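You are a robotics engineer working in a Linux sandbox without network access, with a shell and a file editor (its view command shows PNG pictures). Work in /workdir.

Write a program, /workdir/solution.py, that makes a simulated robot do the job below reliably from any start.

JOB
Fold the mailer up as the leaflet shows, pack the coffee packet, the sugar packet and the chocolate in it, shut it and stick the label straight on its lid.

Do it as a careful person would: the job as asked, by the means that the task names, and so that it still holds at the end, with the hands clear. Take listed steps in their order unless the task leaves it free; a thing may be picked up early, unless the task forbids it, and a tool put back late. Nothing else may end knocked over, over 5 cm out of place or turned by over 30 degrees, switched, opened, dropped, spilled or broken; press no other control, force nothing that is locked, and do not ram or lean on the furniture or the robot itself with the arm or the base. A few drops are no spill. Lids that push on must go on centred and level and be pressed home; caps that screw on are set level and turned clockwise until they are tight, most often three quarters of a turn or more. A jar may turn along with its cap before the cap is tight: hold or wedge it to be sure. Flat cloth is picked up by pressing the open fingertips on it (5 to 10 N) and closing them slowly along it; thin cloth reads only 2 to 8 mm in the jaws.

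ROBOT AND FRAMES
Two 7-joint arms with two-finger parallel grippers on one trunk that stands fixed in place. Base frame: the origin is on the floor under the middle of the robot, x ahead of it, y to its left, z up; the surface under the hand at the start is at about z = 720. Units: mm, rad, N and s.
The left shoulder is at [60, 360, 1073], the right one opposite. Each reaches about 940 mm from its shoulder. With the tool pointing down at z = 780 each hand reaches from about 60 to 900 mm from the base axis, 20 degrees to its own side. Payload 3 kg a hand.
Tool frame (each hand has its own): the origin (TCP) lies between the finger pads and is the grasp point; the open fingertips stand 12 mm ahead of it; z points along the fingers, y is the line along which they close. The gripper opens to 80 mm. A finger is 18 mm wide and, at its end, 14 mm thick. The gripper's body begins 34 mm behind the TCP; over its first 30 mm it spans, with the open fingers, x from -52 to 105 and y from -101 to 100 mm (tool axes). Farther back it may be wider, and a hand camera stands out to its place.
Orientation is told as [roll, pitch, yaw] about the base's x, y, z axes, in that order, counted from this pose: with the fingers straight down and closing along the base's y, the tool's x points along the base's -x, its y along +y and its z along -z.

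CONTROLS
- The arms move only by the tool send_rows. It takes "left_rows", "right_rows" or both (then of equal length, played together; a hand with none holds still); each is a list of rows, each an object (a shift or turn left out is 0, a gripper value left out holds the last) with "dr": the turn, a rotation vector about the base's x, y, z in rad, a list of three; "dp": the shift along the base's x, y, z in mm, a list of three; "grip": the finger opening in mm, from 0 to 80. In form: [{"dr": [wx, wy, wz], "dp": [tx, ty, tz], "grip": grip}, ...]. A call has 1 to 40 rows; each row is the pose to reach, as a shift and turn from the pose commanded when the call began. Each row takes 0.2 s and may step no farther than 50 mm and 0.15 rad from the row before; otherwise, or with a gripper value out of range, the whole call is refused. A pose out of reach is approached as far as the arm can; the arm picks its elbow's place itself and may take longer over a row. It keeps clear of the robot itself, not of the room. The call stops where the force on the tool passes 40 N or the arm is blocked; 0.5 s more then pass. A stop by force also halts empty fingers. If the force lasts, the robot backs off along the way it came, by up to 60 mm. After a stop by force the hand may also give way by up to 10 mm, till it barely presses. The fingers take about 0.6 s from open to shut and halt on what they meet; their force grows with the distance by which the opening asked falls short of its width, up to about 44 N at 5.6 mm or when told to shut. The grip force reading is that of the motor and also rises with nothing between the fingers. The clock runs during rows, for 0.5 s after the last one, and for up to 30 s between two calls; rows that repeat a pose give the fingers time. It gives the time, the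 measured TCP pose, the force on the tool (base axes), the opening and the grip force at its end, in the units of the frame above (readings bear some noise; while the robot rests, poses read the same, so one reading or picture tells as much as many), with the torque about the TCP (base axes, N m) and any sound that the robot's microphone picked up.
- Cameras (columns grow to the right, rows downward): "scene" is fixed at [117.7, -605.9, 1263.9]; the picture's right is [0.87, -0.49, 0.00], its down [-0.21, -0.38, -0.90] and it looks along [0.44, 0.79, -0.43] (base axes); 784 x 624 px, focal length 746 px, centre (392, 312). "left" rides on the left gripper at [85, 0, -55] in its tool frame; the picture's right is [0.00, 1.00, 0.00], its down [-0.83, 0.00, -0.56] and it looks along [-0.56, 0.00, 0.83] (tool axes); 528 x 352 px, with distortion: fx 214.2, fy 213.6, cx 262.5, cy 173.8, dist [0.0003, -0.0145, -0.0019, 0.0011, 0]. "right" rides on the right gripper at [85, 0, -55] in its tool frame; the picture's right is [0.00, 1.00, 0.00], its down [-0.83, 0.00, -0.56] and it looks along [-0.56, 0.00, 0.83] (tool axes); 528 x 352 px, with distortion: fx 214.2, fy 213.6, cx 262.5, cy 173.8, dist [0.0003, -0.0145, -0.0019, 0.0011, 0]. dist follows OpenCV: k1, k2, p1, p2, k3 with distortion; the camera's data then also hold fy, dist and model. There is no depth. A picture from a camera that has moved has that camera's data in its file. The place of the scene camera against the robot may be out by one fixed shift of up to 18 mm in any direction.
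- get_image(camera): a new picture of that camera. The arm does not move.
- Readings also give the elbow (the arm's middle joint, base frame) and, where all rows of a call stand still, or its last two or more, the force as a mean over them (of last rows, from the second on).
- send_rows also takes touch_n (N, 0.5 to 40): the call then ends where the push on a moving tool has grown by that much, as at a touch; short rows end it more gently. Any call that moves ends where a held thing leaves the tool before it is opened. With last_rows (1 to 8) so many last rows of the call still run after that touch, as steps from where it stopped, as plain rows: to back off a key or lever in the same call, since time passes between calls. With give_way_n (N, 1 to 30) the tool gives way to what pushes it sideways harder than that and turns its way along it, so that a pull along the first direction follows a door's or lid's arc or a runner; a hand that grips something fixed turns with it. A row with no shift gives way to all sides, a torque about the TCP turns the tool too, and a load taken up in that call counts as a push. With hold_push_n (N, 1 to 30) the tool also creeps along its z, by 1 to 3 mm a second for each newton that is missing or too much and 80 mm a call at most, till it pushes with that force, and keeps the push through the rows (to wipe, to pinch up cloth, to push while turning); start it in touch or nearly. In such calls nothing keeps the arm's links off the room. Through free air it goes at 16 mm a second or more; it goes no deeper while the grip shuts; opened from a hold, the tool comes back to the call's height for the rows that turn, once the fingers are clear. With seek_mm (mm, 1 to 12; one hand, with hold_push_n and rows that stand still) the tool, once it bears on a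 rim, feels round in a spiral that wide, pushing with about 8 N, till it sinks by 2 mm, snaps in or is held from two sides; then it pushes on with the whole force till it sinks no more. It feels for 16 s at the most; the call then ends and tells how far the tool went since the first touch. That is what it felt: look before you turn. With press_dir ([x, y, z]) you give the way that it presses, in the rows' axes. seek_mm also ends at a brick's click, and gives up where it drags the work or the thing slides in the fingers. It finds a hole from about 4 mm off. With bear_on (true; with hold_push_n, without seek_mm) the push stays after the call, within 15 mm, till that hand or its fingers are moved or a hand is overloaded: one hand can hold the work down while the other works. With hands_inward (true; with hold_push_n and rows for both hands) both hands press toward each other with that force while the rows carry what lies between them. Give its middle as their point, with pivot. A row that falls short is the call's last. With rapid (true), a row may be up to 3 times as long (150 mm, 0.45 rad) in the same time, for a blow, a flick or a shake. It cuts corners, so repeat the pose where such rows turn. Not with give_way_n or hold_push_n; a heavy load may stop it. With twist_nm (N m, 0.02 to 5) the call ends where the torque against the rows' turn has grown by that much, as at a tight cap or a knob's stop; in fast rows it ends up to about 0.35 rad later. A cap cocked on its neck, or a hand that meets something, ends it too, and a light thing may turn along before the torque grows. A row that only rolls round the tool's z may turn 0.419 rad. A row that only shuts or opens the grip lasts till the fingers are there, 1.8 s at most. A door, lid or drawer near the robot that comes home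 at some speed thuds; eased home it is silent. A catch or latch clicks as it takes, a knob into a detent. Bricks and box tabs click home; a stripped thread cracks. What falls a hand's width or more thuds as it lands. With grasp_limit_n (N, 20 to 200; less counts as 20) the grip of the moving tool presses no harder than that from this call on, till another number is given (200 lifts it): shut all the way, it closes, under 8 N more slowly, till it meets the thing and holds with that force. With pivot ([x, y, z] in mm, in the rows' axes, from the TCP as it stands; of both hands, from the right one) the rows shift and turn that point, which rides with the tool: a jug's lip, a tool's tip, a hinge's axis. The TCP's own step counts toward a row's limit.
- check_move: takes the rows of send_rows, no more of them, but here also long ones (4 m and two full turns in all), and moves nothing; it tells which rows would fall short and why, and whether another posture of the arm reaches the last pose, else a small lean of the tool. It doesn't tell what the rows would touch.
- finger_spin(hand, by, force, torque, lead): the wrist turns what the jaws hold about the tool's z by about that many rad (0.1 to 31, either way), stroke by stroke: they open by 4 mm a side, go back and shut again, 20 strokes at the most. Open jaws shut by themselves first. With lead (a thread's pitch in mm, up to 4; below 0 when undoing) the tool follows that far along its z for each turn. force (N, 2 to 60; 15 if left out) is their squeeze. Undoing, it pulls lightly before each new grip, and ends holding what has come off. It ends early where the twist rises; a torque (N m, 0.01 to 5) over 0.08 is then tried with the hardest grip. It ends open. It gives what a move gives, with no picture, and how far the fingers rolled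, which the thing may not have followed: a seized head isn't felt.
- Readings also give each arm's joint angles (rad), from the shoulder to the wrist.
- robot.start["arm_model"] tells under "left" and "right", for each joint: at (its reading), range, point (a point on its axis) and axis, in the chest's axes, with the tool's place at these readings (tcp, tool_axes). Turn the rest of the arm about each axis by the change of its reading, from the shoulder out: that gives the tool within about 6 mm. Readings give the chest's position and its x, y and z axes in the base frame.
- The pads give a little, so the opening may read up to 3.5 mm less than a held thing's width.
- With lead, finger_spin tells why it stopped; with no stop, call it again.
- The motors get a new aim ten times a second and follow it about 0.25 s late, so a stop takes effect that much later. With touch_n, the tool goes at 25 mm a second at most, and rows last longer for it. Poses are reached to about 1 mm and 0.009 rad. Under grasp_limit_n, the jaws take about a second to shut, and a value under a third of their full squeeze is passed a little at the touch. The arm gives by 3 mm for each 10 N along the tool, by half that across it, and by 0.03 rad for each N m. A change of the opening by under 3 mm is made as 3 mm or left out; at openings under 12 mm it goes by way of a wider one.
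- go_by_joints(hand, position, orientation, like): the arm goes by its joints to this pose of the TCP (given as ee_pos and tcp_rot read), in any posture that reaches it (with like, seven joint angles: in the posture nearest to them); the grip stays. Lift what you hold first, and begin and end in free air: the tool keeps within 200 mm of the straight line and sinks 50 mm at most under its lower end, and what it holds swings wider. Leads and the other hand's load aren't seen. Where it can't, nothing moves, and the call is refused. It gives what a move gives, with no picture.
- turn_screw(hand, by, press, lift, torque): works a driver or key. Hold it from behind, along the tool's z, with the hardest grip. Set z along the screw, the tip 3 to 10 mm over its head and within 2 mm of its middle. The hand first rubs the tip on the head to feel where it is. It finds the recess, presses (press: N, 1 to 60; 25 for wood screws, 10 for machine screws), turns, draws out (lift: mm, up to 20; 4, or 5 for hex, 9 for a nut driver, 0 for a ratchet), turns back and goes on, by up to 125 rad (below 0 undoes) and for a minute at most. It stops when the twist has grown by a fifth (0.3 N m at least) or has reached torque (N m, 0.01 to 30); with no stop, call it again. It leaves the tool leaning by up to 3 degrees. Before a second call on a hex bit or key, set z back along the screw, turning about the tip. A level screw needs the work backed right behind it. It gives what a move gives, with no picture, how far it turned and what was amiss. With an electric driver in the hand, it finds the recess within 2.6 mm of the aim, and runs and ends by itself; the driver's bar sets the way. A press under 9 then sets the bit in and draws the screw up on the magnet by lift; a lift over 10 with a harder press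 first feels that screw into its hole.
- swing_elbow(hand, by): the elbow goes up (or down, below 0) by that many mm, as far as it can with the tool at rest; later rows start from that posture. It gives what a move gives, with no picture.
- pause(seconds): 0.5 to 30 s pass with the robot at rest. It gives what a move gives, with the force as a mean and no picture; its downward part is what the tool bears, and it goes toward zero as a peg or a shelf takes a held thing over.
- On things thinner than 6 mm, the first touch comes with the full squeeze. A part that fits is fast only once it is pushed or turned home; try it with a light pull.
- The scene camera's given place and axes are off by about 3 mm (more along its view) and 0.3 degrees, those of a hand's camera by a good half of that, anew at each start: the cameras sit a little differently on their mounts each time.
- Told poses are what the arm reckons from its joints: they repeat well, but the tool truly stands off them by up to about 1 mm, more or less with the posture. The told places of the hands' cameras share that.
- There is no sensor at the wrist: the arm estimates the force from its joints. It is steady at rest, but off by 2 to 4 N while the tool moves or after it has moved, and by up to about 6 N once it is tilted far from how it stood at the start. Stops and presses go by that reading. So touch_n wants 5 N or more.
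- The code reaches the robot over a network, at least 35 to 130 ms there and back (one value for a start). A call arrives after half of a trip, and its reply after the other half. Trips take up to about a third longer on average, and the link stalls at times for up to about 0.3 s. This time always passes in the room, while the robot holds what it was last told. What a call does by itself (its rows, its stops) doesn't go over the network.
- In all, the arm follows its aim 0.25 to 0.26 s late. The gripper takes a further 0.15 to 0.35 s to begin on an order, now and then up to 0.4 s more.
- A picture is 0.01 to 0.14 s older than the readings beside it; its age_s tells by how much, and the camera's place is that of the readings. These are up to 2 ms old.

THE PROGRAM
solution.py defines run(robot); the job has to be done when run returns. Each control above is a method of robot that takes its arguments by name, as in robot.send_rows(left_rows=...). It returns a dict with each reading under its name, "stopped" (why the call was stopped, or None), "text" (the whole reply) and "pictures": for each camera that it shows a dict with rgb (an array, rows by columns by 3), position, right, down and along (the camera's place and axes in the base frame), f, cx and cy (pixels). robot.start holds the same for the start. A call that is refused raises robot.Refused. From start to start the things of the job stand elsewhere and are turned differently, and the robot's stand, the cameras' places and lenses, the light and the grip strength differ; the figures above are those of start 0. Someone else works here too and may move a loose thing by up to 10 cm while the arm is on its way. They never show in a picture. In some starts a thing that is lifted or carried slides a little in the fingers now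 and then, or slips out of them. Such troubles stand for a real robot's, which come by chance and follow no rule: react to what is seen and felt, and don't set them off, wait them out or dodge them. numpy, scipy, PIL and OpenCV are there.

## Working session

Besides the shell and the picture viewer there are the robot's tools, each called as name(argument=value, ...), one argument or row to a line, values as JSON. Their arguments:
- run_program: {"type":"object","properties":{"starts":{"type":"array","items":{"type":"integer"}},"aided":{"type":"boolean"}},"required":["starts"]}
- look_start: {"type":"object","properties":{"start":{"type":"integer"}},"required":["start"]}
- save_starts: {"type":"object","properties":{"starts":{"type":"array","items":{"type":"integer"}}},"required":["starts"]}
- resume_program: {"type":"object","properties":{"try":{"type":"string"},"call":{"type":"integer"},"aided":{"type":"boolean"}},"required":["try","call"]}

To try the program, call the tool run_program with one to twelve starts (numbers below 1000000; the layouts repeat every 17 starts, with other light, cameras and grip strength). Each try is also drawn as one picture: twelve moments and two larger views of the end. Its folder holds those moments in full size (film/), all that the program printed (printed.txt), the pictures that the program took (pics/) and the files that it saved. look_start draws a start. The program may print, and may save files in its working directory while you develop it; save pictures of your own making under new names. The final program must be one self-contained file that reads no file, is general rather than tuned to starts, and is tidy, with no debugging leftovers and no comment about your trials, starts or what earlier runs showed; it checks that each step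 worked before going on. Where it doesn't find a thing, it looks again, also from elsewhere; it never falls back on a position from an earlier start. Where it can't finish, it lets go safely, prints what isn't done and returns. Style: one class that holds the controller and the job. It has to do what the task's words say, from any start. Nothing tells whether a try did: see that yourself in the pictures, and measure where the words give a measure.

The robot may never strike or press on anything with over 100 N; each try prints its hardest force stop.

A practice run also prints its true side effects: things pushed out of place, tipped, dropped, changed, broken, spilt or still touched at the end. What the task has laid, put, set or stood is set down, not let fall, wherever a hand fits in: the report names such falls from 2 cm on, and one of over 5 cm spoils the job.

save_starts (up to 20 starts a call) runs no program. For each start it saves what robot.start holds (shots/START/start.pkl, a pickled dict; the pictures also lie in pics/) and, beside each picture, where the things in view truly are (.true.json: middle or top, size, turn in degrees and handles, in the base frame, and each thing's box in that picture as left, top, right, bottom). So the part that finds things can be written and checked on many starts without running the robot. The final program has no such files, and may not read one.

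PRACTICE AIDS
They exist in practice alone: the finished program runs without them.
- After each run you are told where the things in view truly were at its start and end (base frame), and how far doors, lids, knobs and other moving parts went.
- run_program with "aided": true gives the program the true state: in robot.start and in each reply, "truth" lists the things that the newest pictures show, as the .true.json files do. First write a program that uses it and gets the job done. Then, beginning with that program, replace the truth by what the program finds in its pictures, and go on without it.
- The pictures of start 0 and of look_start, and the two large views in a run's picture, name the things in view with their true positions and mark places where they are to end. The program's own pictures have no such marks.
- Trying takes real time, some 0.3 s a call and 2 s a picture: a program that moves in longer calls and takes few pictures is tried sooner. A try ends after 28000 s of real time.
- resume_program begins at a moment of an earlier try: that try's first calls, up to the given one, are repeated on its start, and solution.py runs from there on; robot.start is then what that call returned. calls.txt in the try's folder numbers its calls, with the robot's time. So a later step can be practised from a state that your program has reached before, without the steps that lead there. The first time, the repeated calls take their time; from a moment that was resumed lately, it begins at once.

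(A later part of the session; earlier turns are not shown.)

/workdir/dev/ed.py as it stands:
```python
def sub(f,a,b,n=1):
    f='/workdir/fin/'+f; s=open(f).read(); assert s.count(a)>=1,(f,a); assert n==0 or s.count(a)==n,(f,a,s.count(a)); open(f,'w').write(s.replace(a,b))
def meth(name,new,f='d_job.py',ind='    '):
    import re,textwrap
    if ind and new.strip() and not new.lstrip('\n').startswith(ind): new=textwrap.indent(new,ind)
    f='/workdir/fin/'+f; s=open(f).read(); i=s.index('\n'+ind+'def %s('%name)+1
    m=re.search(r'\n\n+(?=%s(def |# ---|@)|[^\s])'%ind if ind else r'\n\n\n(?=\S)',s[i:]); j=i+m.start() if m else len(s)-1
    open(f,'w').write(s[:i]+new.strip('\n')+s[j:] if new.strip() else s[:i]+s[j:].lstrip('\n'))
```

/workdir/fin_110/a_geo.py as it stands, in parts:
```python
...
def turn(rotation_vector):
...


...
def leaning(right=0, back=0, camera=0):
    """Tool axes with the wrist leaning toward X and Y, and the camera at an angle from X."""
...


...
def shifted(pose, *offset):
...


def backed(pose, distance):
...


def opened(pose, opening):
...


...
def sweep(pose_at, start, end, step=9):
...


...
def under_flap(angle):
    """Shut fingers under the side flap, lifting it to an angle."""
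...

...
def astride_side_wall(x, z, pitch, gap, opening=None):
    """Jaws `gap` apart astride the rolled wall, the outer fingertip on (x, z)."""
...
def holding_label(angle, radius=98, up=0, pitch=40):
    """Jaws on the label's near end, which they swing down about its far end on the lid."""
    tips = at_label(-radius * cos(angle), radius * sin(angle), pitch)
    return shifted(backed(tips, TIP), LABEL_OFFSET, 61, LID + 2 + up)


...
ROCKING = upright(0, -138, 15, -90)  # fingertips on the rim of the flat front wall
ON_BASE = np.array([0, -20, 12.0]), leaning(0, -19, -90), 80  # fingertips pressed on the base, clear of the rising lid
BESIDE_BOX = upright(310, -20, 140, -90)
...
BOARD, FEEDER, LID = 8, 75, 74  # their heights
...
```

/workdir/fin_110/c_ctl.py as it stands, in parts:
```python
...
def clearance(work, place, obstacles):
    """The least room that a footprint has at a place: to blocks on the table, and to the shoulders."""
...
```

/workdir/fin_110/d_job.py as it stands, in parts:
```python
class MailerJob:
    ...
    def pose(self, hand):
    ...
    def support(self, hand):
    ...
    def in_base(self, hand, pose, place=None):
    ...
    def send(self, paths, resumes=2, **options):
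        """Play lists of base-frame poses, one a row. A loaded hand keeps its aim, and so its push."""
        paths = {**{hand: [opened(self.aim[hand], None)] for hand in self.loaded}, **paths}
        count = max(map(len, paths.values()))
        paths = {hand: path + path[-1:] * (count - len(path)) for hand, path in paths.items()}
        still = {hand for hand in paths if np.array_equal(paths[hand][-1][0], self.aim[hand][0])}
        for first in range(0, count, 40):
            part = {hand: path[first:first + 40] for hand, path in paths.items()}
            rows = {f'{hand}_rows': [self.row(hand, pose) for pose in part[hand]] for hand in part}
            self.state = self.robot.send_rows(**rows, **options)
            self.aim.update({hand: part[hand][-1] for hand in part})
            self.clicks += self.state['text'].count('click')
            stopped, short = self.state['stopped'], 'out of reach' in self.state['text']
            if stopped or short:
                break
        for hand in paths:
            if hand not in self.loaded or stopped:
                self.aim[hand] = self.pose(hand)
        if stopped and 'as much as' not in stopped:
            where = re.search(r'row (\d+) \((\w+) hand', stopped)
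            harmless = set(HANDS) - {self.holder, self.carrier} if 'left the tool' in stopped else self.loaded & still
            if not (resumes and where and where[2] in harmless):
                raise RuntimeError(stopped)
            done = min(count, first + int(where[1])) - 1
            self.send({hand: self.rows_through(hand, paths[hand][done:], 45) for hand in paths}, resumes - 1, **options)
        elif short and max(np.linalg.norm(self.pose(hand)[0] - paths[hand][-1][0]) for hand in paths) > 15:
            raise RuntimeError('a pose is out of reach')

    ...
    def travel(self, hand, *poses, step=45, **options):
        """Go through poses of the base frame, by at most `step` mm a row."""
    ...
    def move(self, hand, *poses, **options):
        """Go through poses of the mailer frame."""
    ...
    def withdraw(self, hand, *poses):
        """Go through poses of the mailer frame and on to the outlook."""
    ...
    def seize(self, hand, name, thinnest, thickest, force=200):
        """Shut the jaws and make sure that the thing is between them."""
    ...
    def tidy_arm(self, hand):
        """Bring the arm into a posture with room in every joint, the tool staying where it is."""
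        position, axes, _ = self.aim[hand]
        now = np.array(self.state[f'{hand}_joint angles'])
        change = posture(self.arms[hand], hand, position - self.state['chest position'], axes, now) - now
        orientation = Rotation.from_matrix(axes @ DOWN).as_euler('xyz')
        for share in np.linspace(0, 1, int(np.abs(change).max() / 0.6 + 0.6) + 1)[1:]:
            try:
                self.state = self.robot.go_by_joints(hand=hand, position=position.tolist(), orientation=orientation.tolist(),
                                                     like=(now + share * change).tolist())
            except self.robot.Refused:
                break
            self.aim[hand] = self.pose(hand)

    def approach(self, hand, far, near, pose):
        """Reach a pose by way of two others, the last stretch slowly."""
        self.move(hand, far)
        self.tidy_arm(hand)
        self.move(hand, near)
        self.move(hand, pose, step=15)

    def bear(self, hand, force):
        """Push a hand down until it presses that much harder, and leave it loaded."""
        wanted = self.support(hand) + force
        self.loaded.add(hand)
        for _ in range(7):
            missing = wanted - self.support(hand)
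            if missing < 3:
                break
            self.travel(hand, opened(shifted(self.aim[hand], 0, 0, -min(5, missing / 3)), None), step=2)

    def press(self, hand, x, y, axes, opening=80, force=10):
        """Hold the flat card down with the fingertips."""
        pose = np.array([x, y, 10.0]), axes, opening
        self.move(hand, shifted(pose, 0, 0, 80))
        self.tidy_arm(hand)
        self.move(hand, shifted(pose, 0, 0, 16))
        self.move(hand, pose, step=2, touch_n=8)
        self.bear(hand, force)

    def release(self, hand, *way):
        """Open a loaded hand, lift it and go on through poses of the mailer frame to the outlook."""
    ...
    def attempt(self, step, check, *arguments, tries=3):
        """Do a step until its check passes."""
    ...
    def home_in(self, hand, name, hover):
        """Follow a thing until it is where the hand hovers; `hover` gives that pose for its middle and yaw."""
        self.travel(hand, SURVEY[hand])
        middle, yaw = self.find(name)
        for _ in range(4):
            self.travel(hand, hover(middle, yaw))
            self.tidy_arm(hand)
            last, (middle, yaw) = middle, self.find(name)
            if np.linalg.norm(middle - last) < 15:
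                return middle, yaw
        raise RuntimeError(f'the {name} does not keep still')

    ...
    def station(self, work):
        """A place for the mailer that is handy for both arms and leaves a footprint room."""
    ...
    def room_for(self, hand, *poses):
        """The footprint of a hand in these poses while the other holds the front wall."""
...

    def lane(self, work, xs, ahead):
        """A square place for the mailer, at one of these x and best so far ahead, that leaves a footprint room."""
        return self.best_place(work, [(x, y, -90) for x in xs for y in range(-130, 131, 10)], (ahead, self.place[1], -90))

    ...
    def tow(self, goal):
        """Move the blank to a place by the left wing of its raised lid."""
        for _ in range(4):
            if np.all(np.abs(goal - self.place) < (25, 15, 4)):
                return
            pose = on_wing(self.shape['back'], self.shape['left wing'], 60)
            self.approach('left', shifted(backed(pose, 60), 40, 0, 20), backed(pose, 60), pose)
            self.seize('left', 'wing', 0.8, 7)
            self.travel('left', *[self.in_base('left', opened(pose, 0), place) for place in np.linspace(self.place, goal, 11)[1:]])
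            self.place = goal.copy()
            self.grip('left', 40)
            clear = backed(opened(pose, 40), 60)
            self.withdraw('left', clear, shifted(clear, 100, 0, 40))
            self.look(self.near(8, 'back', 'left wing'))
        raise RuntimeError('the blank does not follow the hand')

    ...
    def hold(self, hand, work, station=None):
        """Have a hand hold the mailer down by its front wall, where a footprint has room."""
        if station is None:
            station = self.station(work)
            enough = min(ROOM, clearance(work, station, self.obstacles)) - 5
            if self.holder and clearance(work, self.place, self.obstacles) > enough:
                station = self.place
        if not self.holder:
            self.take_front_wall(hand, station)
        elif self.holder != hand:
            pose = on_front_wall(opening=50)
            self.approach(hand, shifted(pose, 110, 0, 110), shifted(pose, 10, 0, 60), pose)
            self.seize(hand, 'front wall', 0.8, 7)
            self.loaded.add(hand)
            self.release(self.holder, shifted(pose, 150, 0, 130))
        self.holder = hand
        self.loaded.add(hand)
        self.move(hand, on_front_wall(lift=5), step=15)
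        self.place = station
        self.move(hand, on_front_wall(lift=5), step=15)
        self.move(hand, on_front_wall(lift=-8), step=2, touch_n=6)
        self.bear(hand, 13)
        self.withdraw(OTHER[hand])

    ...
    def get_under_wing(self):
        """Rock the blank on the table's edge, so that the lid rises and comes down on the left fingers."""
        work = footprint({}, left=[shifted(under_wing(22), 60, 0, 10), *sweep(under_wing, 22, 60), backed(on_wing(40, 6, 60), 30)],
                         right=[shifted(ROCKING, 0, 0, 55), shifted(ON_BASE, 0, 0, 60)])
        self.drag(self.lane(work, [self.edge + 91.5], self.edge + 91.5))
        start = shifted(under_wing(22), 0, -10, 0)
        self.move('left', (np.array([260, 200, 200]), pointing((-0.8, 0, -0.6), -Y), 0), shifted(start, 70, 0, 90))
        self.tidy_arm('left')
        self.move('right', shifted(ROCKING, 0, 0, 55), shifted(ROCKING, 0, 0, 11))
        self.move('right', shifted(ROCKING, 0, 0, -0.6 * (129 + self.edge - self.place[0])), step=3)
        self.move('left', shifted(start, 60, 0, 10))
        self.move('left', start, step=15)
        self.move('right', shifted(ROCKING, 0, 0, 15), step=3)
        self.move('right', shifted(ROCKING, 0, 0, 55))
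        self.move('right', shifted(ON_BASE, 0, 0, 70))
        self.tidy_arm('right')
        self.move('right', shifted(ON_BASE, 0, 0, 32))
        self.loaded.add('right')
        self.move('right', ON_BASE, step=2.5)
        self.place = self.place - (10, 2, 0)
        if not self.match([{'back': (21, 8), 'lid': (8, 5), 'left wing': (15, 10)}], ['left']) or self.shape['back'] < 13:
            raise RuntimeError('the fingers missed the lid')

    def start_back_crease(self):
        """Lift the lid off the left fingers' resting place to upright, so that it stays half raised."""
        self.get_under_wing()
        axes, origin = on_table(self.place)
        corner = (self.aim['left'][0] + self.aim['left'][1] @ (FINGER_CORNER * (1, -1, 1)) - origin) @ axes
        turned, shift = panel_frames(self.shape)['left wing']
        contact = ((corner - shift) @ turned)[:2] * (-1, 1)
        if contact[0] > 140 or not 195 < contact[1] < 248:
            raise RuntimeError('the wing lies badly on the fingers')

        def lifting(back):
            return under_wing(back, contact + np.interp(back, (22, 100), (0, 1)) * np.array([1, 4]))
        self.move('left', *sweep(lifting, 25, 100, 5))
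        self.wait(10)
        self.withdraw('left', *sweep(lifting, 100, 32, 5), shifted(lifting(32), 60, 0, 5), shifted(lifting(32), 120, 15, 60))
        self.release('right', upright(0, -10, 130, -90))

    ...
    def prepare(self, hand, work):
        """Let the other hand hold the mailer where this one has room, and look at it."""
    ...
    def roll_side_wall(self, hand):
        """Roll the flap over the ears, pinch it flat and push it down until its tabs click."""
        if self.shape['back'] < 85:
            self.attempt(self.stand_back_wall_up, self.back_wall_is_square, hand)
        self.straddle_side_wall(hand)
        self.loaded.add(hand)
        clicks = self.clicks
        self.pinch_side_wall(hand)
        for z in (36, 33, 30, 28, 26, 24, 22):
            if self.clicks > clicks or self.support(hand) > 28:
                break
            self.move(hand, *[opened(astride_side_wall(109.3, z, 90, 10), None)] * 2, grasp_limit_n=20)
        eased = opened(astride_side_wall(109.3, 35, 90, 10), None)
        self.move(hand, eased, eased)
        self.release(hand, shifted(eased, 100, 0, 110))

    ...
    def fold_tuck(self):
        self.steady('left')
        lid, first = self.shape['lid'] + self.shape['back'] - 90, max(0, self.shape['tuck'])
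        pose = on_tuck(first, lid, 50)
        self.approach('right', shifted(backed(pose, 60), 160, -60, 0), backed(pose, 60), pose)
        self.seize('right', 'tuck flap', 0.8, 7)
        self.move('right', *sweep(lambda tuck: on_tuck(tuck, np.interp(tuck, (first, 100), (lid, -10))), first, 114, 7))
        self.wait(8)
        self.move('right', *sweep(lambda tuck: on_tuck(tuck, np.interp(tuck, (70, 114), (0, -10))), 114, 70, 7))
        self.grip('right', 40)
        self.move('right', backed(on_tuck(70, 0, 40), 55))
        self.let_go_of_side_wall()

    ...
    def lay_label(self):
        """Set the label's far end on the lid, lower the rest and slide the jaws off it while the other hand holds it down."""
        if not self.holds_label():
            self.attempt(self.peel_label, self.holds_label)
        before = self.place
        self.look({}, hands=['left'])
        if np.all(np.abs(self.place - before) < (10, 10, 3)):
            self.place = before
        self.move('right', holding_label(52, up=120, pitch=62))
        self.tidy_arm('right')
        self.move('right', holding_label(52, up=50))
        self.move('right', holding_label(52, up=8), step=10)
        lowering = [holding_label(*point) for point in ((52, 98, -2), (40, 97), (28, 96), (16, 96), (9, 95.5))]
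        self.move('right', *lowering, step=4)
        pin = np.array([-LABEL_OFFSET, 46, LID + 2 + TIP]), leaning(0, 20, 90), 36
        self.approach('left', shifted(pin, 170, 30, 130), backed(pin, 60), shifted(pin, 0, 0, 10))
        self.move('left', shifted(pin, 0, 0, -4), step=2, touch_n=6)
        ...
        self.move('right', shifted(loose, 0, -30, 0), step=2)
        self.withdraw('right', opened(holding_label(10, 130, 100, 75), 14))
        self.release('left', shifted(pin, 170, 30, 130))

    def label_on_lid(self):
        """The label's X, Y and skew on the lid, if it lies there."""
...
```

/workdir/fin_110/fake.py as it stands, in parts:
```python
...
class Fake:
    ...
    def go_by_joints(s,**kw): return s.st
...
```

```bash
cd /workdir/fin; export OMP_NUM_THREADS=1 OPENBLAS_NUM_THREADS=1; PYTHONPATH=/workdir/dev python - <<'E'
from ed import *
D='d_job.py'
sub(D,"""        if stopped and 'as much as' not in stopped:
            where = re.search(r'row (\\d+) \\((\\w+) hand', stopped)
""","""        if stopped:
            where = re.search(r'row (\\d+) \\((\\w+) hand', stopped)
            if 'touch_n' in options and 'force on the tool' in stopped:
                return
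""")
sub(D,"""            try:
                self.state = self.robot.go_by_joints(hand=hand, position=position.tolist(), orientation=orientation.tolist(),
                                                     like=(now + share * change).tolist())
            except self.robot.Refused:
                break
            self.aim[hand] = self.pose(hand)
""","""            with suppress(self.robot.Refused):
                self.state = self.robot.go_by_joints(hand=hand, position=position.tolist(), orientation=orientation.tolist(),
                                                     like=(now + share * change).tolist())
                self.aim[hand] = self.pose(hand)

    def cross(self, hand, pose):
        \"\"\"Go through free air to a base-frame pose, changing the arm's posture there and wherever it gets stuck.\"\"\"
        try:
            self.travel(hand, pose)
        except RuntimeError:
            if self.state['stopped']:
                raise
            self.tidy_arm(hand)
            self.travel(hand, pose)
        self.tidy_arm(hand)
""")
sub(D,"""        self.move(hand, far)
        self.tidy_arm(hand)
""","""        self.cross(hand, self.in_base(hand, far))
""")
sub(D,"-min(5, missing / 3)), None), step=2)","-min(5, missing / 3)), None), step=1, touch_n=30)")
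sub(D,"""        self.move(hand, shifted(pose, 0, 0, 80))
        self.tidy_arm(hand)
""","""        self.cross(hand, self.in_base(hand, shifted(pose, 0, 0, 80)))
""")
sub(D,"""            self.travel(hand, hover(middle, yaw))
            self.tidy_arm(hand)
""","""            self.cross(hand, hover(middle, yaw))
""")
sub(D,"""            self.approach('left', shifted(backed(pose, 60), 40, 0, 20), backed(pose, 60), pose)
            self.seize('left', 'wing', 0.8, 7)""","""            self.approach('left', shifted(pose, 130, 0, 40), shifted(pose, 70, 0, 0), pose)
            self.seize('left', 'wing', 0.8, 7)""")
sub(D,"""            clear = backed(opened(pose, 40), 60)
            self.withdraw('left', clear, shifted(clear, 100, 0, 40))
""","""            self.withdraw('left', shifted(opened(pose, 40), 70, 0, 0), shifted(pose, 130, 0, 40))
""")
sub(D,"""            if self.holder and clearance(work, self.place, self.obstacles) > enough:
""","""            if self.holder and clearance(work, self.place, self.obstacles) > enough and self.place[0] > station[0] - 35:
""")
sub(D,"""        self.move('right', shifted(ON_BASE, 0, 0, 70))
        self.tidy_arm('right')
        self.move('right', shifted(ON_BASE, 0, 0, 32))
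        self.loaded.add('right')
        self.move('right', ON_BASE, step=2.5)
""","""        self.move('right', shifted(ON_BASE, 0, 0, 55), shifted(ON_BASE, 0, 0, 27))
        free = self.support('right')
        self.move('right', shifted(ON_BASE, 0, 0, 2), step=2.5, touch_n=30)
        self.bear('right', free + 17 - self.support('right'))
""")
sub('a_geo.py',"ON_BASE = np.array([0, -20, 12.0]), leaning(0, -19, -90), 80","ON_BASE = np.array([0, -20, 17.0]), turn(20 * Z) @ leaning(0, -17, -90), 80")
sub(D,"""        contact = ((corner - shift) @ turned)[:2] * (-1, 1)
        if contact[0] > 140 or not 195 < contact[1] < 248:
            raise RuntimeError('the wing lies badly on the fingers')
""","""        contact = np.clip(((corner - shift) @ turned)[:2] * (-1, 1), (110, 205), (130, 235))
""")
sub(D,"""    def lane(self""","""    def roll_room(self, hand):
        return self.room_for(hand, *sweep(under_flap, 35, 50), shifted(under_flap(35), 60, 0, 20), astride_side_wall(110, 36, 96, 28))

    def lane(self""")
sub(D,"""        if self.shape['back'] < 85:
            self.attempt(self.stand""","""        if self.place[0] < 440:
            self.prepare(hand, self.roll_room(hand))
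        if self.shape['back'] < 85:
            self.attempt(self.stand""")
sub(D,"""        self.approach('right', shifted(backed(pose, 60), 160, -60, 0), backed(pose, 60), pose)
""","""        self.move('right', shifted(backed(pose, 75), 160, -60, 0))
        self.approach('right', backed(pose, 75), backed(pose, 50), pose)
""")
sub(D,"""        self.move('right', holding_label(52, up=120, pitch=62))
        self.tidy_arm('right')
""","""        self.cross('right', self.in_base('right', holding_label(52, up=120, pitch=62)))
""")
sub(D,"""        self.withdraw('right', opened(holding_label(10, 130, 100, 75), 14))
        self.release('left', shifted(pin, 170, 30, 130))
""","""        self.release('left', shifted(pin, 170, 30, 130))
        self.withdraw('right', opened(holding_label(10, 130, 100, 75), 14))
""")
sub('a_geo.py',"LABEL_OFFSET, 61, LID","LABEL_OFFSET, 59, LID")
E
./mk.py; time python fake.py 4 9 5 0 6 15 2>&1 | cut -c1-700
```

```text
DONE
4 12s 792 546 rock[318, -71, -90] bw[395, -60, -90] bw[395, -60, -90] l[470, -70, -85]:21 l[470, -70, -85]:21 r[470, -70, -85]:20 l[400, -60, -90]:15 l[470, -70, -100]:23 r[430, -50, -85]:7 r[470, 50, -90]:25 r[470, 0, -90]:99 
    {'get_under_wing:1113r W': 285, 'cross:810l W': 304, 'raise_flap:1253l C': 4, 'raise_flap:1258l W': 303, 'follow:1473r W': 278, 'peel_label:1479r W': 289}
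DONE
9 8s 771 531 rock[369, -95, -90] bw[445, -20, -90] bw[445, -20, -90] l[470, 30, -90]:29 l[470, 30, -90]:29 r[470, 30, -90]:19 l[470, 30, -90]:34 r[470, 30, -90]:34 r[470, 0, -90]:129 
    {'get_under_wing:1113r W': 297}
DONE
5 8s 781 523 rock[417, -72, -92] bw[449, -70, -90] bw[449, -70, -90] l[469, -30, -90]:41 l[469, -30, -90]:41 r[469, -30, -90]:30 l[469, -30, -90]:41 r[469, -30, -90]:41 r[470, 0, -90]:156 
    {}
DONE
0 10s 773 530 rock[369, 108, -92] bw[425, 130, -90] bw[425, 130, -90] r[481, 120, -90]:21 r[481, 120, -90]:21 l[431, 130, -95]:17 l[471, 120, -90]:24 r[471, -10, -90]:23 r[470, 0, -90]:33 
    {}
DONE
6 15s 782 527 rock[315, -52, -90] bw[415, -50, -90] bw[415, -50, -90] l[450, -40, -95]:8 l[450, -40, -95]:8 r[470, -50, -90]:24 l[470, -50, -90]:15 r[460, -160, -80]:18 r[470, 0, -90]:125 
    {'get_under_wing:1113r W': 297, 'fold_ears:1233r C': 3}
DONE
15 11s 770 512 rock[320, 87, -90] bw[395, 100, -90] bw[395, 100, -90] r[460, 60, -95]:21 r[460, 60, -95]:21 l[410, 100, -95]:13 l[440, 50, -90]:20 r[470, -40, -90]:24 r[470, 0, -90]:59 
    {'fold_ears:1233r C': 6}
real	1m4.880s
user	1m3.937s
sys	0m0.441s
```

run_program(
  starts=[55,60,51,53,57,59,66,52,56,64,67,62],
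  aided=true,
)

```text
start 55: the program ran to its end; ended at 1196 s after 621 calls; force stops 1, the hardest at 40 N; side effects: none; picture: runs/111_start55/film.png
truly, at the start (base frame, mm): mailer middle [374.0, -86.0, 721.0], turned -97.0 degrees; coffee packet middle [441.0, 300.0, 738.0], turned -96.0 degrees; mailer inside top [378.0, -87.0, 723.0], turned -97.0 degrees; sugar packet middle [528.0, 286.0, 737.0], turned -101.0 degrees; chocolate middle [615.0, 272.0, 736.0], turned -97.0 degrees; label middle [495.0, -445.0, 795.0], turned -94.0 degrees; order board middle [535.0, 285.0, 735.0], turned -99.0 degrees; mailer tuck flap middle [681.0, -124.0, 721.0], turned to -0.0 degrees (shut 90.0, open 0.0); mailer right lid wing middle [567.0, -236.0, 721.0], turned to 0.0 degrees (shut 90.0, open 0.0); mailer lid middle [581.0, -112.0, 721.0], turned to 0.0 degrees (shut 90.0, open 0.0); mailer leaflet middle [902.0, -129.0, 853.0], turned -90.0 degrees; mailer left inner wall middle [401.0, 136.0, 721.0], turned to 0.0 degrees (shut 90.0, open 0.0); mailer back wall middle [478.0, -99.0, 721.0], turned to -0.0 degrees (shut 90.0, open 0.0); mailer right back ear middle [460.0, -234.0, 721.0], turned to 0.0 degrees (shut 90.0, open 0.0); mailer left lid wing middle [598.0, 12.0, 721.0], turned to 0.0 degrees (shut 90.0, open 0.0); mailer left wall top middle [396.0, 97.0, 721.0], turned to 0.0 degrees (shut 90.0, open 0.0)
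truly, at the end (base frame, mm): mailer middle [458.0, -3.0, 721.0], turned -89.0 degrees; label middle [460.0, -21.0, 794.0], turned -89.0 degrees; mailer left wall top middle [456.0, 102.0, 795.0], turned to 81.8 degrees (shut 90.0, open 0.0); mailer right wall top middle [460.0, -108.0, 795.0], turned to 80.7 degrees (shut 90.0, open 0.0); mailer left lid wing middle [457.0, 95.0, 765.0], turned to 89.2 degrees (shut 90.0, open 0.0); mailer right lid wing middle [461.0, -100.0, 764.0], turned to 89.2 degrees (shut 90.0, open 0.0); mailer left outer wall middle [456.0, 106.0, 758.0], turned to 89.7 degrees (shut 90.0, open 0.0); mailer right outer wall middle [460.0, -111.0, 758.0], turned to 89.7 degrees (shut 90.0, open 0.0); mailer left inner wall middle [456.0, 99.0, 759.0], turned to 97.6 degrees (shut 90.0, open 0.0); mailer right inner wall middle [460.0, -104.0, 760.0], turned to 98.6 degrees (shut 90.0, open 0.0); mailer lid middle [459.0, -3.0, 792.0], turned to 91.5 degrees (shut 90.0, open 0.0); order board middle [535.0, 285.0, 735.0], turned -99.0 degrees; mailer front wall middle [389.0, -4.0, 758.0], turned to 89.4 degrees (shut 90.0, open 0.0); mailer tuck flap middle [392.0, -4.0, 757.0], turned to 88.1 degrees (shut 90.0, open 0.0); mailer back wall middle [527.0, -2.0, 758.0], turned to 90.5 degrees (shut 90.0, open 0.0); label feeder middle [521.0, -447.0, 757.0], turned -94.0 degrees
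truly, parts that move: mailer tuck flap turns from 90 (shut) to 0 (open) degrees: -0 at the start, -15.5 to 112 on the way, 88.1 at the end; mailer right lid wing turns from 90 (shut) to 0 (open) degrees: 0 at the start, -93.1 to 146.5 on the way, 89.2 at the end; mailer lid turns from 90 (shut) to 0 (open) degrees: 0 at the start, -5.4 to 91.5 on the way, 91.5 at the end; mailer left inner wall turns from 90 (shut) to 0 (open) degrees: 0 at the start, 0 to 111.6 on the way, 97.6 at the end; mailer back wall turns from 90 (shut) to 0 (open) degrees: -0 at the start, -1.4 to 154 on the way, 90.5 at the end; mailer right back ear turns from 90 (shut) to 0 (open) degrees: 0 at the start, -51.5 to 151.5 on the way, 89.6 at the end; mailer left lid wing turns from 90 (shut) to 0 (open) degrees: 0 at the start, -96 to 147.2 on the way, 89.2 at the end; mailer left wall top turns from 90 (shut) to 0 (open) degrees: 0 at the start, 0 to 98.7 on the way, 81.8 at the end
 raise_back_wal c128 [368 -61 -80] e[-0.3 -0.7 -0.3] q0.87 back=126 LBE=-16(-27)
 back_wall_stan c150 [359 -64 -77] e[-0.3 -0.7 -0.3] q0.87 back=93 LBE=-18(-27)
 side_wall_is_l c393 [467  54 -90] e[-1.7  2.1 -0. ] q0.58 back=93(91) LOW=54(90) LWT=37(81) LIW=43(98) LFE=86(90)
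  CHECK c393 side_wall_is_locked ('left',)
 side_wall_is_l c416 [471  45 -90] e[1.5 6.5 0.4] q0.58 LOW=95(90) LWT=76(82) LIW=105(98)
DONE

start 60: the program ran to its end; ended at 1198 s after 604 calls; force stops 0; side effects: none; picture: runs/111_start60/film.png
truly, at the start (base frame, mm): mailer middle [429.0, -23.0, 721.0], turned -80.0 degrees; coffee packet middle [645.0, 465.0, 738.0], turned -177.0 degrees; mailer inside top [433.0, -22.0, 723.0], turned -80.0 degrees; sugar packet middle [644.0, 377.0, 737.0], turned 178.0 degrees; chocolate middle [644.0, 289.0, 736.0], turned -178.0 degrees; label middle [591.0, -372.0, 795.0], turned -94.0 degrees; mailer right back ear middle [556.0, -139.0, 721.0], turned to 0.0 degrees (shut 90.0, open 0.0); mailer back wall middle [533.0, -5.0, 721.0], turned to -0.0 degrees (shut 90.0, open 0.0); mailer right lid wing middle [658.0, -109.0, 721.0], turned to 0.0 degrees (shut 90.0, open 0.0); mailer right outer wall middle [455.0, -166.0, 721.0], turned to 0.0 degrees (shut 90.0, open 0.0); mailer right wall top middle [462.0, -205.0, 721.0], turned to 0.0 degrees (shut 90.0, open 0.0); mailer lid middle [636.0, 14.0, 721.0], turned to 0.0 degrees (shut 90.0, open 0.0); mailer right inner wall middle [469.0, -244.0, 721.0], turned to 0.0 degrees (shut 90.0, open 0.0); mailer right front ear middle [351.0, -175.0, 721.0], turned to -0.0 degrees (shut 90.0, open 0.0); mailer tuck flap middle [734.0, 31.0, 721.0], turned to -0.0 degrees (shut 90.0, open 0.0); mailer front wall middle [326.0, -41.0, 721.0], turned to 0.0 degrees (shut 90.0, open 0.0)
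truly, at the end (base frame, mm): label middle [459.0, -18.0, 794.0], turned -89.0 degrees; mailer left wall top middle [455.0, 104.0, 795.0], turned to 79.6 degrees (shut 90.0, open 0.0); mailer right wall top middle [458.0, -107.0, 795.0], turned to 80.6 degrees (shut 90.0, open 0.0); mailer left lid wing middle [456.0, 96.0, 765.0], turned to 89.2 degrees (shut 90.0, open 0.0); mailer right lid wing middle [459.0, -99.0, 764.0], turned to 89.2 degrees (shut 90.0, open 0.0); mailer left outer wall middle [455.0, 107.0, 758.0], turned to 89.7 degrees (shut 90.0, open 0.0); mailer right outer wall middle [458.0, -110.0, 758.0], turned to 89.7 degrees (shut 90.0, open 0.0); mailer left inner wall middle [455.0, 100.0, 760.0], turned to 99.8 degrees (shut 90.0, open 0.0); mailer right inner wall middle [458.0, -103.0, 760.0], turned to 98.7 degrees (shut 90.0, open 0.0); mailer lid middle [457.0, -2.0, 792.0], turned to 91.5 degrees (shut 90.0, open 0.0); mailer front wall middle [387.0, -3.0, 758.0], turned to 89.4 degrees (shut 90.0, open 0.0); mailer back wall middle [525.0, -1.0, 758.0], turned to 90.5 degrees (shut 90.0, open 0.0); label feeder middle [617.0, -374.0, 757.0], turned -94.0 degrees; order board middle [650.0, 369.0, 735.0], turned -178.0 degrees
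truly, parts that move: mailer right back ear turns from 90 (shut) to 0 (open) degrees: 0 at the start, -46.4 to 149.4 on the way, 89.6 at the end; mailer back wall turns from 90 (shut) to 0 (open) degrees: -0 at the start, -1.3 to 152.6 on the way, 90.5 at the end; mailer right lid wing turns from 90 (shut) to 0 (open) degrees: 0 at the start, -96 to 147.2 on the way, 89.2 at the end; mailer right outer wall turns from 90 (shut) to 0 (open) degrees: 0 at the start, 0 to 90.3 on the way, 89.7 at the end; mailer right wall top turns from 90 (shut) to 0 (open) degrees: 0 at the start, -0.2 to 99.5 on the way, 80.6 at the end; mailer lid turns from 90 (shut) to 0 (open) degrees: 0 at the start, -4.8 to 91.5 on the way, 91.5 at the end; mailer right inner wall turns from 90 (shut) to 0 (open) degrees: 0 at the start, -0.1 to 108.2 on the way, 98.7 at the end; mailer right front ear turns from 90 (shut) to 0 (open) degrees: -0 at the start, -0 to 145 on the way, 89.6 at the end
   RESUME c194 stopped in row 20 (left hand): the arm was blocked (arm near the other
   SHORT right  row 5 (row 5: the arm would meet the other arm; short by 12.0 mm and 0.0 rad) fold_ears:1232
   SHORT right  row 1 (row 1: the arm would meet the other arm; short by 12.0 mm and 0.0 rad) fold_ears:1233
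  TROUBLE c202 a pose is out of reach [('fold_ears', 1233)]
  CHECK c213 ears_are_folded ('right',)
DONE

start 51: the program ran to its end; ended at 1160 s after 591 calls; force stops 0; side effects: none; picture: runs/111_start51/film.png
truly, at the start (base frame, mm): mailer middle [459.0, 109.0, 721.0], turned -54.0 degrees; coffee packet middle [476.0, 484.0, 738.0], turned -85.0 degrees; mailer inside top [462.0, 111.0, 723.0], turned -54.0 degrees; sugar packet middle [564.0, 487.0, 737.0], turned -90.0 degrees; chocolate middle [652.0, 490.0, 736.0], turned -86.0 degrees; label middle [600.0, -202.0, 795.0], turned -71.0 degrees; mailer right outer wall middle [543.0, -9.0, 721.0], turned to 0.0 degrees (shut 90.0, open 0.0); mailer right wall top middle [567.0, -41.0, 721.0], turned to 0.0 degrees (shut 90.0, open 0.0); order board middle [571.0, 487.0, 735.0], turned -88.0 degrees; mailer right inner wall middle [590.0, -73.0, 721.0], turned to 0.0 degrees (shut 90.0, open 0.0); mailer right front ear middle [454.0, -62.0, 721.0], turned to -0.0 degrees (shut 90.0, open 0.0); label feeder middle [625.0, -193.0, 757.0], turned -71.0 degrees; mailer right back ear middle [623.0, 59.0, 721.0], turned to 0.0 degrees (shut 90.0, open 0.0); mailer left lid wing middle [557.0, 333.0, 721.0], turned to 0.0 degrees (shut 90.0, open 0.0); mailer front wall middle [373.0, 48.0, 721.0], turned to 0.0 degrees (shut 90.0, open 0.0); mailer left back ear middle [464.0, 281.0, 721.0], turned to 0.0 degrees (shut 90.0, open 0.0)
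truly, at the end (base frame, mm): label middle [458.0, -17.0, 794.0], turned -89.0 degrees; mailer right wall top middle [460.0, -105.0, 795.0], turned to 80.4 degrees (shut 90.0, open 0.0); mailer left wall top middle [458.0, 105.0, 795.0], turned to 80.1 degrees (shut 90.0, open 0.0); mailer right lid wing middle [460.0, -98.0, 764.0], turned to 89.2 degrees (shut 90.0, open 0.0); mailer right outer wall middle [460.0, -109.0, 758.0], turned to 89.7 degrees (shut 90.0, open 0.0); mailer left outer wall middle [458.0, 108.0, 758.0], turned to 89.7 degrees (shut 90.0, open 0.0); mailer right inner wall middle [460.0, -102.0, 760.0], turned to 98.9 degrees (shut 90.0, open 0.0); mailer left inner wall middle [458.0, 101.0, 760.0], turned to 99.2 degrees (shut 90.0, open 0.0); mailer lid middle [460.0, 0.0, 792.0], turned to 91.5 degrees (shut 90.0, open 0.0); label feeder middle [625.0, -193.0, 757.0], turned -71.0 degrees; mailer front wall middle [390.0, -1.0, 758.0], turned to 89.3 degrees (shut 90.0, open 0.0); mailer tuck flap middle [393.0, -1.0, 757.0], turned to 88.1 degrees (shut 90.0, open 0.0); mailer back wall middle [528.0, 0.0, 758.0], turned to 90.5 degrees (shut 90.0, open 0.0); corn mill crank middle [510.0, -579.0, 905.0], turned to -0.0 degrees (shut 0.0, open 360.0); order board middle [571.0, 487.0, 735.0], turned -88.0 degrees
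truly, parts that move: mailer right outer wall turns from 90 (shut) to 0 (open) degrees: 0 at the start, 0 to 90.4 on the way, 89.7 at the end; mailer right wall top turns from 90 (shut) to 0 (open) degrees: 0 at the start, -0.1 to 99.7 on the way, 80.4 at the end; mailer right inner wall turns from 90 (shut) to 0 (open) degrees: 0 at the start, 0 to 109.7 on the way, 98.9 at the end; mailer right front ear turns from 90 (shut) to 0 (open) degrees: -0 at the start, -0 to 145.4 on the way, 89.6 at the end; mailer right back ear turns from 90 (shut) to 0 (open) degrees: 0 at the start, -33.2 to 152 on the way, 89.6 at the end; mailer left lid wing turns from 90 (shut) to 0 (open) degrees: 0 at the start, -96.1 to 145.7 on the way, 89.2 at the end; mailer front wall turns from 90 (shut) to 0 (open) degrees: 0 at the start, -5.7 to 90.5 on the way, 89.3 at the end; mailer left back ear turns from 90 (shut) to 0 (open) degrees: 0 at the start, -33.2 to 151.9 on the way, 89.6 at the end
 back_wall_stan c158 [381 130 -78] e[-1.1  0.7 -0.1] q0.87 back=89 LBE=-26(-16)
DONE

start 53: the program ran to its end; ended at 1158 s after 588 calls; force stops 0; side effects: none; picture: runs/111_start53/film.png
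truly, at the start (base frame, mm): mailer middle [490.0, 108.0, 721.0], turned -69.0 degrees; coffee packet middle [599.0, 443.0, 738.0], turned -77.0 degrees; mailer inside top [494.0, 109.0, 723.0], turned -69.0 degrees; sugar packet middle [686.0, 458.0, 737.0], turned -82.0 degrees; chocolate middle [773.0, 472.0, 736.0], turned -78.0 degrees; label middle [659.0, -241.0, 795.0], turned -92.0 degrees; mailer right front ear middle [442.0, -57.0, 721.0], turned to -0.0 degrees (shut 90.0, open 0.0); mailer right outer wall middle [542.0, -28.0, 721.0], turned to 0.0 degrees (shut 90.0, open 0.0); mailer right wall top middle [557.0, -65.0, 721.0], turned to 0.0 degrees (shut 90.0, open 0.0); mailer right inner wall middle [571.0, -101.0, 721.0], turned to 0.0 degrees (shut 90.0, open 0.0); mailer front wall middle [392.0, 70.0, 721.0], turned to 0.0 degrees (shut 90.0, open 0.0); mailer right back ear middle [637.0, 18.0, 721.0], turned to 0.0 degrees (shut 90.0, open 0.0); mailer back wall middle [589.0, 146.0, 721.0], turned to -0.0 degrees (shut 90.0, open 0.0); label feeder middle [685.0, -242.0, 757.0], turned -92.0 degrees; mailer right lid wing middle [731.0, 67.0, 721.0], turned to 0.0 degrees (shut 90.0, open 0.0); mailer left front ear middle [344.0, 197.0, 721.0], turned to -0.0 degrees (shut 90.0, open 0.0)
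truly, at the end (base frame, mm): label middle [458.0, -19.0, 794.0], turned -89.0 degrees; mailer left wall top middle [455.0, 102.0, 795.0], turned to 80.8 degrees (shut 90.0, open 0.0); mailer right wall top middle [458.0, -108.0, 795.0], turned to 80.5 degrees (shut 90.0, open 0.0); mailer left lid wing middle [456.0, 94.0, 765.0], turned to 89.2 degrees (shut 90.0, open 0.0); mailer right lid wing middle [459.0, -100.0, 764.0], turned to 89.2 degrees (shut 90.0, open 0.0); mailer left outer wall middle [454.0, 106.0, 758.0], turned to 89.7 degrees (shut 90.0, open 0.0); mailer right outer wall middle [459.0, -111.0, 758.0], turned to 89.7 degrees (shut 90.0, open 0.0); mailer left inner wall middle [455.0, 98.0, 760.0], turned to 98.6 degrees (shut 90.0, open 0.0); mailer right inner wall middle [458.0, -104.0, 760.0], turned to 98.8 degrees (shut 90.0, open 0.0); mailer lid middle [457.0, -3.0, 792.0], turned to 91.5 degrees (shut 90.0, open 0.0); mailer front wall middle [387.0, -4.0, 758.0], turned to 89.3 degrees (shut 90.0, open 0.0); mailer back wall middle [525.0, -2.0, 758.0], turned to 90.5 degrees (shut 90.0, open 0.0); label feeder middle [685.0, -242.0, 757.0], turned -92.0 degrees; corn mill crank middle [560.0, -629.0, 905.0], turned to -0.0 degrees (shut 0.0, open 360.0)
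truly, parts that move: mailer right front ear turns from 90 (shut) to 0 (open) degrees: -0 at the start, -0 to 143.7 on the way, 89.6 at the end; mailer right outer wall turns from 90 (shut) to 0 (open) degrees: 0 at the start, 0 to 90.3 on the way, 89.7 at the end; mailer right wall top turns from 90 (shut) to 0 (open) degrees: 0 at the start, -0.2 to 99.7 on the way, 80.5 at the end; mailer right inner wall turns from 90 (shut) to 0 (open) degrees: 0 at the start, -0.2 to 109.8 on the way, 98.8 at the end; mailer front wall turns from 90 (shut) to 0 (open) degrees: 0 at the start, -5.6 to 90.3 on the way, 89.3 at the end; mailer right back ear turns from 90 (shut) to 0 (open) degrees: 0 at the start, -45.2 to 149.3 on the way, 89.6 at the end; mailer back wall turns from 90 (shut) to 0 (open) degrees: -0 at the start, -1.3 to 152.3 on the way, 90.5 at the end; mailer right lid wing turns from 90 (shut) to 0 (open) degrees: 0 at the start, -96 to 144.8 on the way, 89.2 at the end
   RESUME c312 stopped in row 3 (right hand): the held thing left the tool; the comma
   HANDGAP 4 let_go_of_side_wall:1099
DONE

start 57: the program ran to its end; ended at 1181 s after 597 calls; force stops 0; side effects: none; picture: runs/111_start57/film.png
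truly, at the start (base frame, mm): mailer middle [405.0, -46.0, 721.0], turned -94.0 degrees; coffee packet middle [448.0, 310.0, 738.0], turned -84.0 degrees; mailer inside top [409.0, -47.0, 723.0], turned -94.0 degrees; sugar packet middle [536.0, 315.0, 737.0], turned -89.0 degrees; chocolate middle [624.0, 320.0, 736.0], turned -85.0 degrees; label middle [581.0, -387.0, 795.0], turned -119.0 degrees; mailer right lid wing middle [606.0, -186.0, 721.0], turned to 0.0 degrees (shut 90.0, open 0.0); label feeder middle [604.0, -400.0, 757.0], turned -119.0 degrees; mailer right back ear middle [499.0, -190.0, 721.0], turned to 0.0 degrees (shut 90.0, open 0.0); mailer tuck flap middle [714.0, -69.0, 721.0], turned to -0.0 degrees (shut 90.0, open 0.0); mailer lid middle [614.0, -62.0, 721.0], turned to 0.0 degrees (shut 90.0, open 0.0); order board middle [543.0, 315.0, 735.0], turned -87.0 degrees; mailer leaflet middle [877.0, -71.0, 853.0], turned -85.0 degrees; mailer left inner wall middle [422.0, 177.0, 721.0], turned to 0.0 degrees (shut 90.0, open 0.0); mailer back wall middle [511.0, -54.0, 721.0], turned to -0.0 degrees (shut 90.0, open 0.0); mailer left wall top middle [419.0, 138.0, 721.0], turned to 0.0 degrees (shut 90.0, open 0.0)
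truly, at the end (base frame, mm): label middle [457.0, -17.0, 794.0], turned -88.0 degrees; mailer left wall top middle [449.0, 107.0, 795.0], turned to 79.2 degrees (shut 90.0, open 0.0); mailer right wall top middle [458.0, -103.0, 795.0], turned to 80.3 degrees (shut 90.0, open 0.0); mailer left lid wing middle [451.0, 99.0, 765.0], turned to 89.2 degrees (shut 90.0, open 0.0); mailer right lid wing middle [458.0, -95.0, 764.0], turned to 89.2 degrees (shut 90.0, open 0.0); mailer left outer wall middle [449.0, 111.0, 758.0], turned to 89.7 degrees (shut 90.0, open 0.0); mailer right outer wall middle [458.0, -106.0, 758.0], turned to 89.7 degrees (shut 90.0, open 0.0); mailer left inner wall middle [450.0, 103.0, 760.0], turned to 100.1 degrees (shut 90.0, open 0.0); mailer right inner wall middle [458.0, -99.0, 760.0], turned to 99.0 degrees (shut 90.0, open 0.0); mailer lid middle [455.0, 2.0, 792.0], turned to 91.5 degrees (shut 90.0, open 0.0); order board middle [543.0, 315.0, 735.0], turned -87.0 degrees; mailer front wall middle [384.0, -1.0, 758.0], turned to 89.3 degrees (shut 90.0, open 0.0); mailer back wall middle [522.0, 5.0, 758.0], turned to 90.5 degrees (shut 90.0, open 0.0); label feeder middle [604.0, -400.0, 757.0], turned -119.0 degrees
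truly, parts that move: mailer right lid wing turns from 90 (shut) to 0 (open) degrees: 0 at the start, -95.9 to 148.1 on the way, 89.2 at the end; mailer right back ear turns from 90 (shut) to 0 (open) degrees: 0 at the start, -47.5 to 152.1 on the way, 89.6 at the end; mailer tuck flap turns from 90 (shut) to 0 (open) degrees: -0 at the start, -0.7 to 111.2 on the way, 88.1 at the end; mailer lid turns from 90 (shut) to 0 (open) degrees: 0 at the start, -5.2 to 91.5 on the way, 91.5 at the end; mailer left inner wall turns from 90 (shut) to 0 (open) degrees: 0 at the start, -0.1 to 114.6 on the way, 100.1 at the end; mailer back wall turns from 90 (shut) to 0 (open) degrees: -0 at the start, -1.2 to 152.9 on the way, 90.5 at the end; mailer left wall top turns from 90 (shut) to 0 (open) degrees: 0 at the start, -0.2 to 99.5 on the way, 79.2 at the end; mailer right inner wall turns from 90 (shut) to 0 (open) degrees: 0 at the start, 0 to 110.6 on the way, 99 at the end
 back_wall_stan c150 [380 -47 -78] e[-0.4  0.2 -0.3] q0.86 back=93 RBE=4(-24)
DONE

start 59: the program ran to its end; ended at 1140 s after 581 calls; force stops 0; side effects: none; picture: runs/111_start59/film.png
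truly, at the start (base frame, mm): mailer middle [511.0, -18.0, 721.0], turned -105.0 degrees; coffee packet middle [611.0, 333.0, 738.0], turned -80.0 degrees; mailer inside top [515.0, -19.0, 723.0], turned -105.0 degrees; sugar packet middle [699.0, 343.0, 737.0], turned -85.0 degrees; chocolate middle [786.0, 354.0, 736.0], turned -81.0 degrees; label middle [672.0, -367.0, 795.0], turned -84.0 degrees; mailer left inner wall middle [568.0, 199.0, 721.0], turned to 0.0 degrees (shut 90.0, open 0.0); mailer left wall top middle [558.0, 161.0, 721.0], turned to 0.0 degrees (shut 90.0, open 0.0); mailer left front ear middle [445.0, 141.0, 721.0], turned to -0.0 degrees (shut 90.0, open 0.0); mailer left outer wall middle [548.0, 123.0, 721.0], turned to 0.0 degrees (shut 90.0, open 0.0); mailer right back ear middle [578.0, -176.0, 721.0], turned to 0.0 degrees (shut 90.0, open 0.0); mailer back wall middle [614.0, -44.0, 721.0], turned to -0.0 degrees (shut 90.0, open 0.0); mailer right lid wing middle [684.0, -191.0, 721.0], turned to 0.0 degrees (shut 90.0, open 0.0); mailer lid middle [714.0, -70.0, 721.0], turned to 0.0 degrees (shut 90.0, open 0.0); mailer right outer wall middle [475.0, -158.0, 721.0], turned to 0.0 degrees (shut 90.0, open 0.0); mailer right wall top middle [465.0, -196.0, 721.0], turned to 0.0 degrees (shut 90.0, open 0.0)
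truly, at the end (base frame, mm): mailer middle [457.0, -1.0, 721.0], turned -90.0 degrees; label middle [459.0, -19.0, 795.0], turned -91.0 degrees; mailer right wall top middle [456.0, -106.0, 795.0], turned to 80.6 degrees (shut 90.0, open 0.0); mailer left wall top middle [457.0, 104.0, 795.0], turned to 79.6 degrees (shut 90.0, open 0.0); mailer right lid wing middle [457.0, -99.0, 764.0], turned to 89.2 degrees (shut 90.0, open 0.0); mailer left lid wing middle [458.0, 96.0, 765.0], turned to 89.2 degrees (shut 90.0, open 0.0); mailer right outer wall middle [456.0, -110.0, 758.0], turned to 89.7 degrees (shut 90.0, open 0.0); mailer left outer wall middle [457.0, 107.0, 758.0], turned to 89.7 degrees (shut 90.0, open 0.0); mailer right inner wall middle [456.0, -103.0, 760.0], turned to 98.8 degrees (shut 90.0, open 0.0); mailer left inner wall middle [457.0, 100.0, 760.0], turned to 99.8 degrees (shut 90.0, open 0.0); mailer lid middle [458.0, -1.0, 792.0], turned to 91.5 degrees (shut 90.0, open 0.0); mailer front wall middle [387.0, -1.0, 758.0], turned to 89.4 degrees (shut 90.0, open 0.0); mailer back wall middle [525.0, -2.0, 758.0], turned to 90.5 degrees (shut 90.0, open 0.0); label feeder middle [698.0, -364.0, 757.0], turned -84.0 degrees; order board middle [706.0, 344.0, 735.0], turned -83.0 degrees
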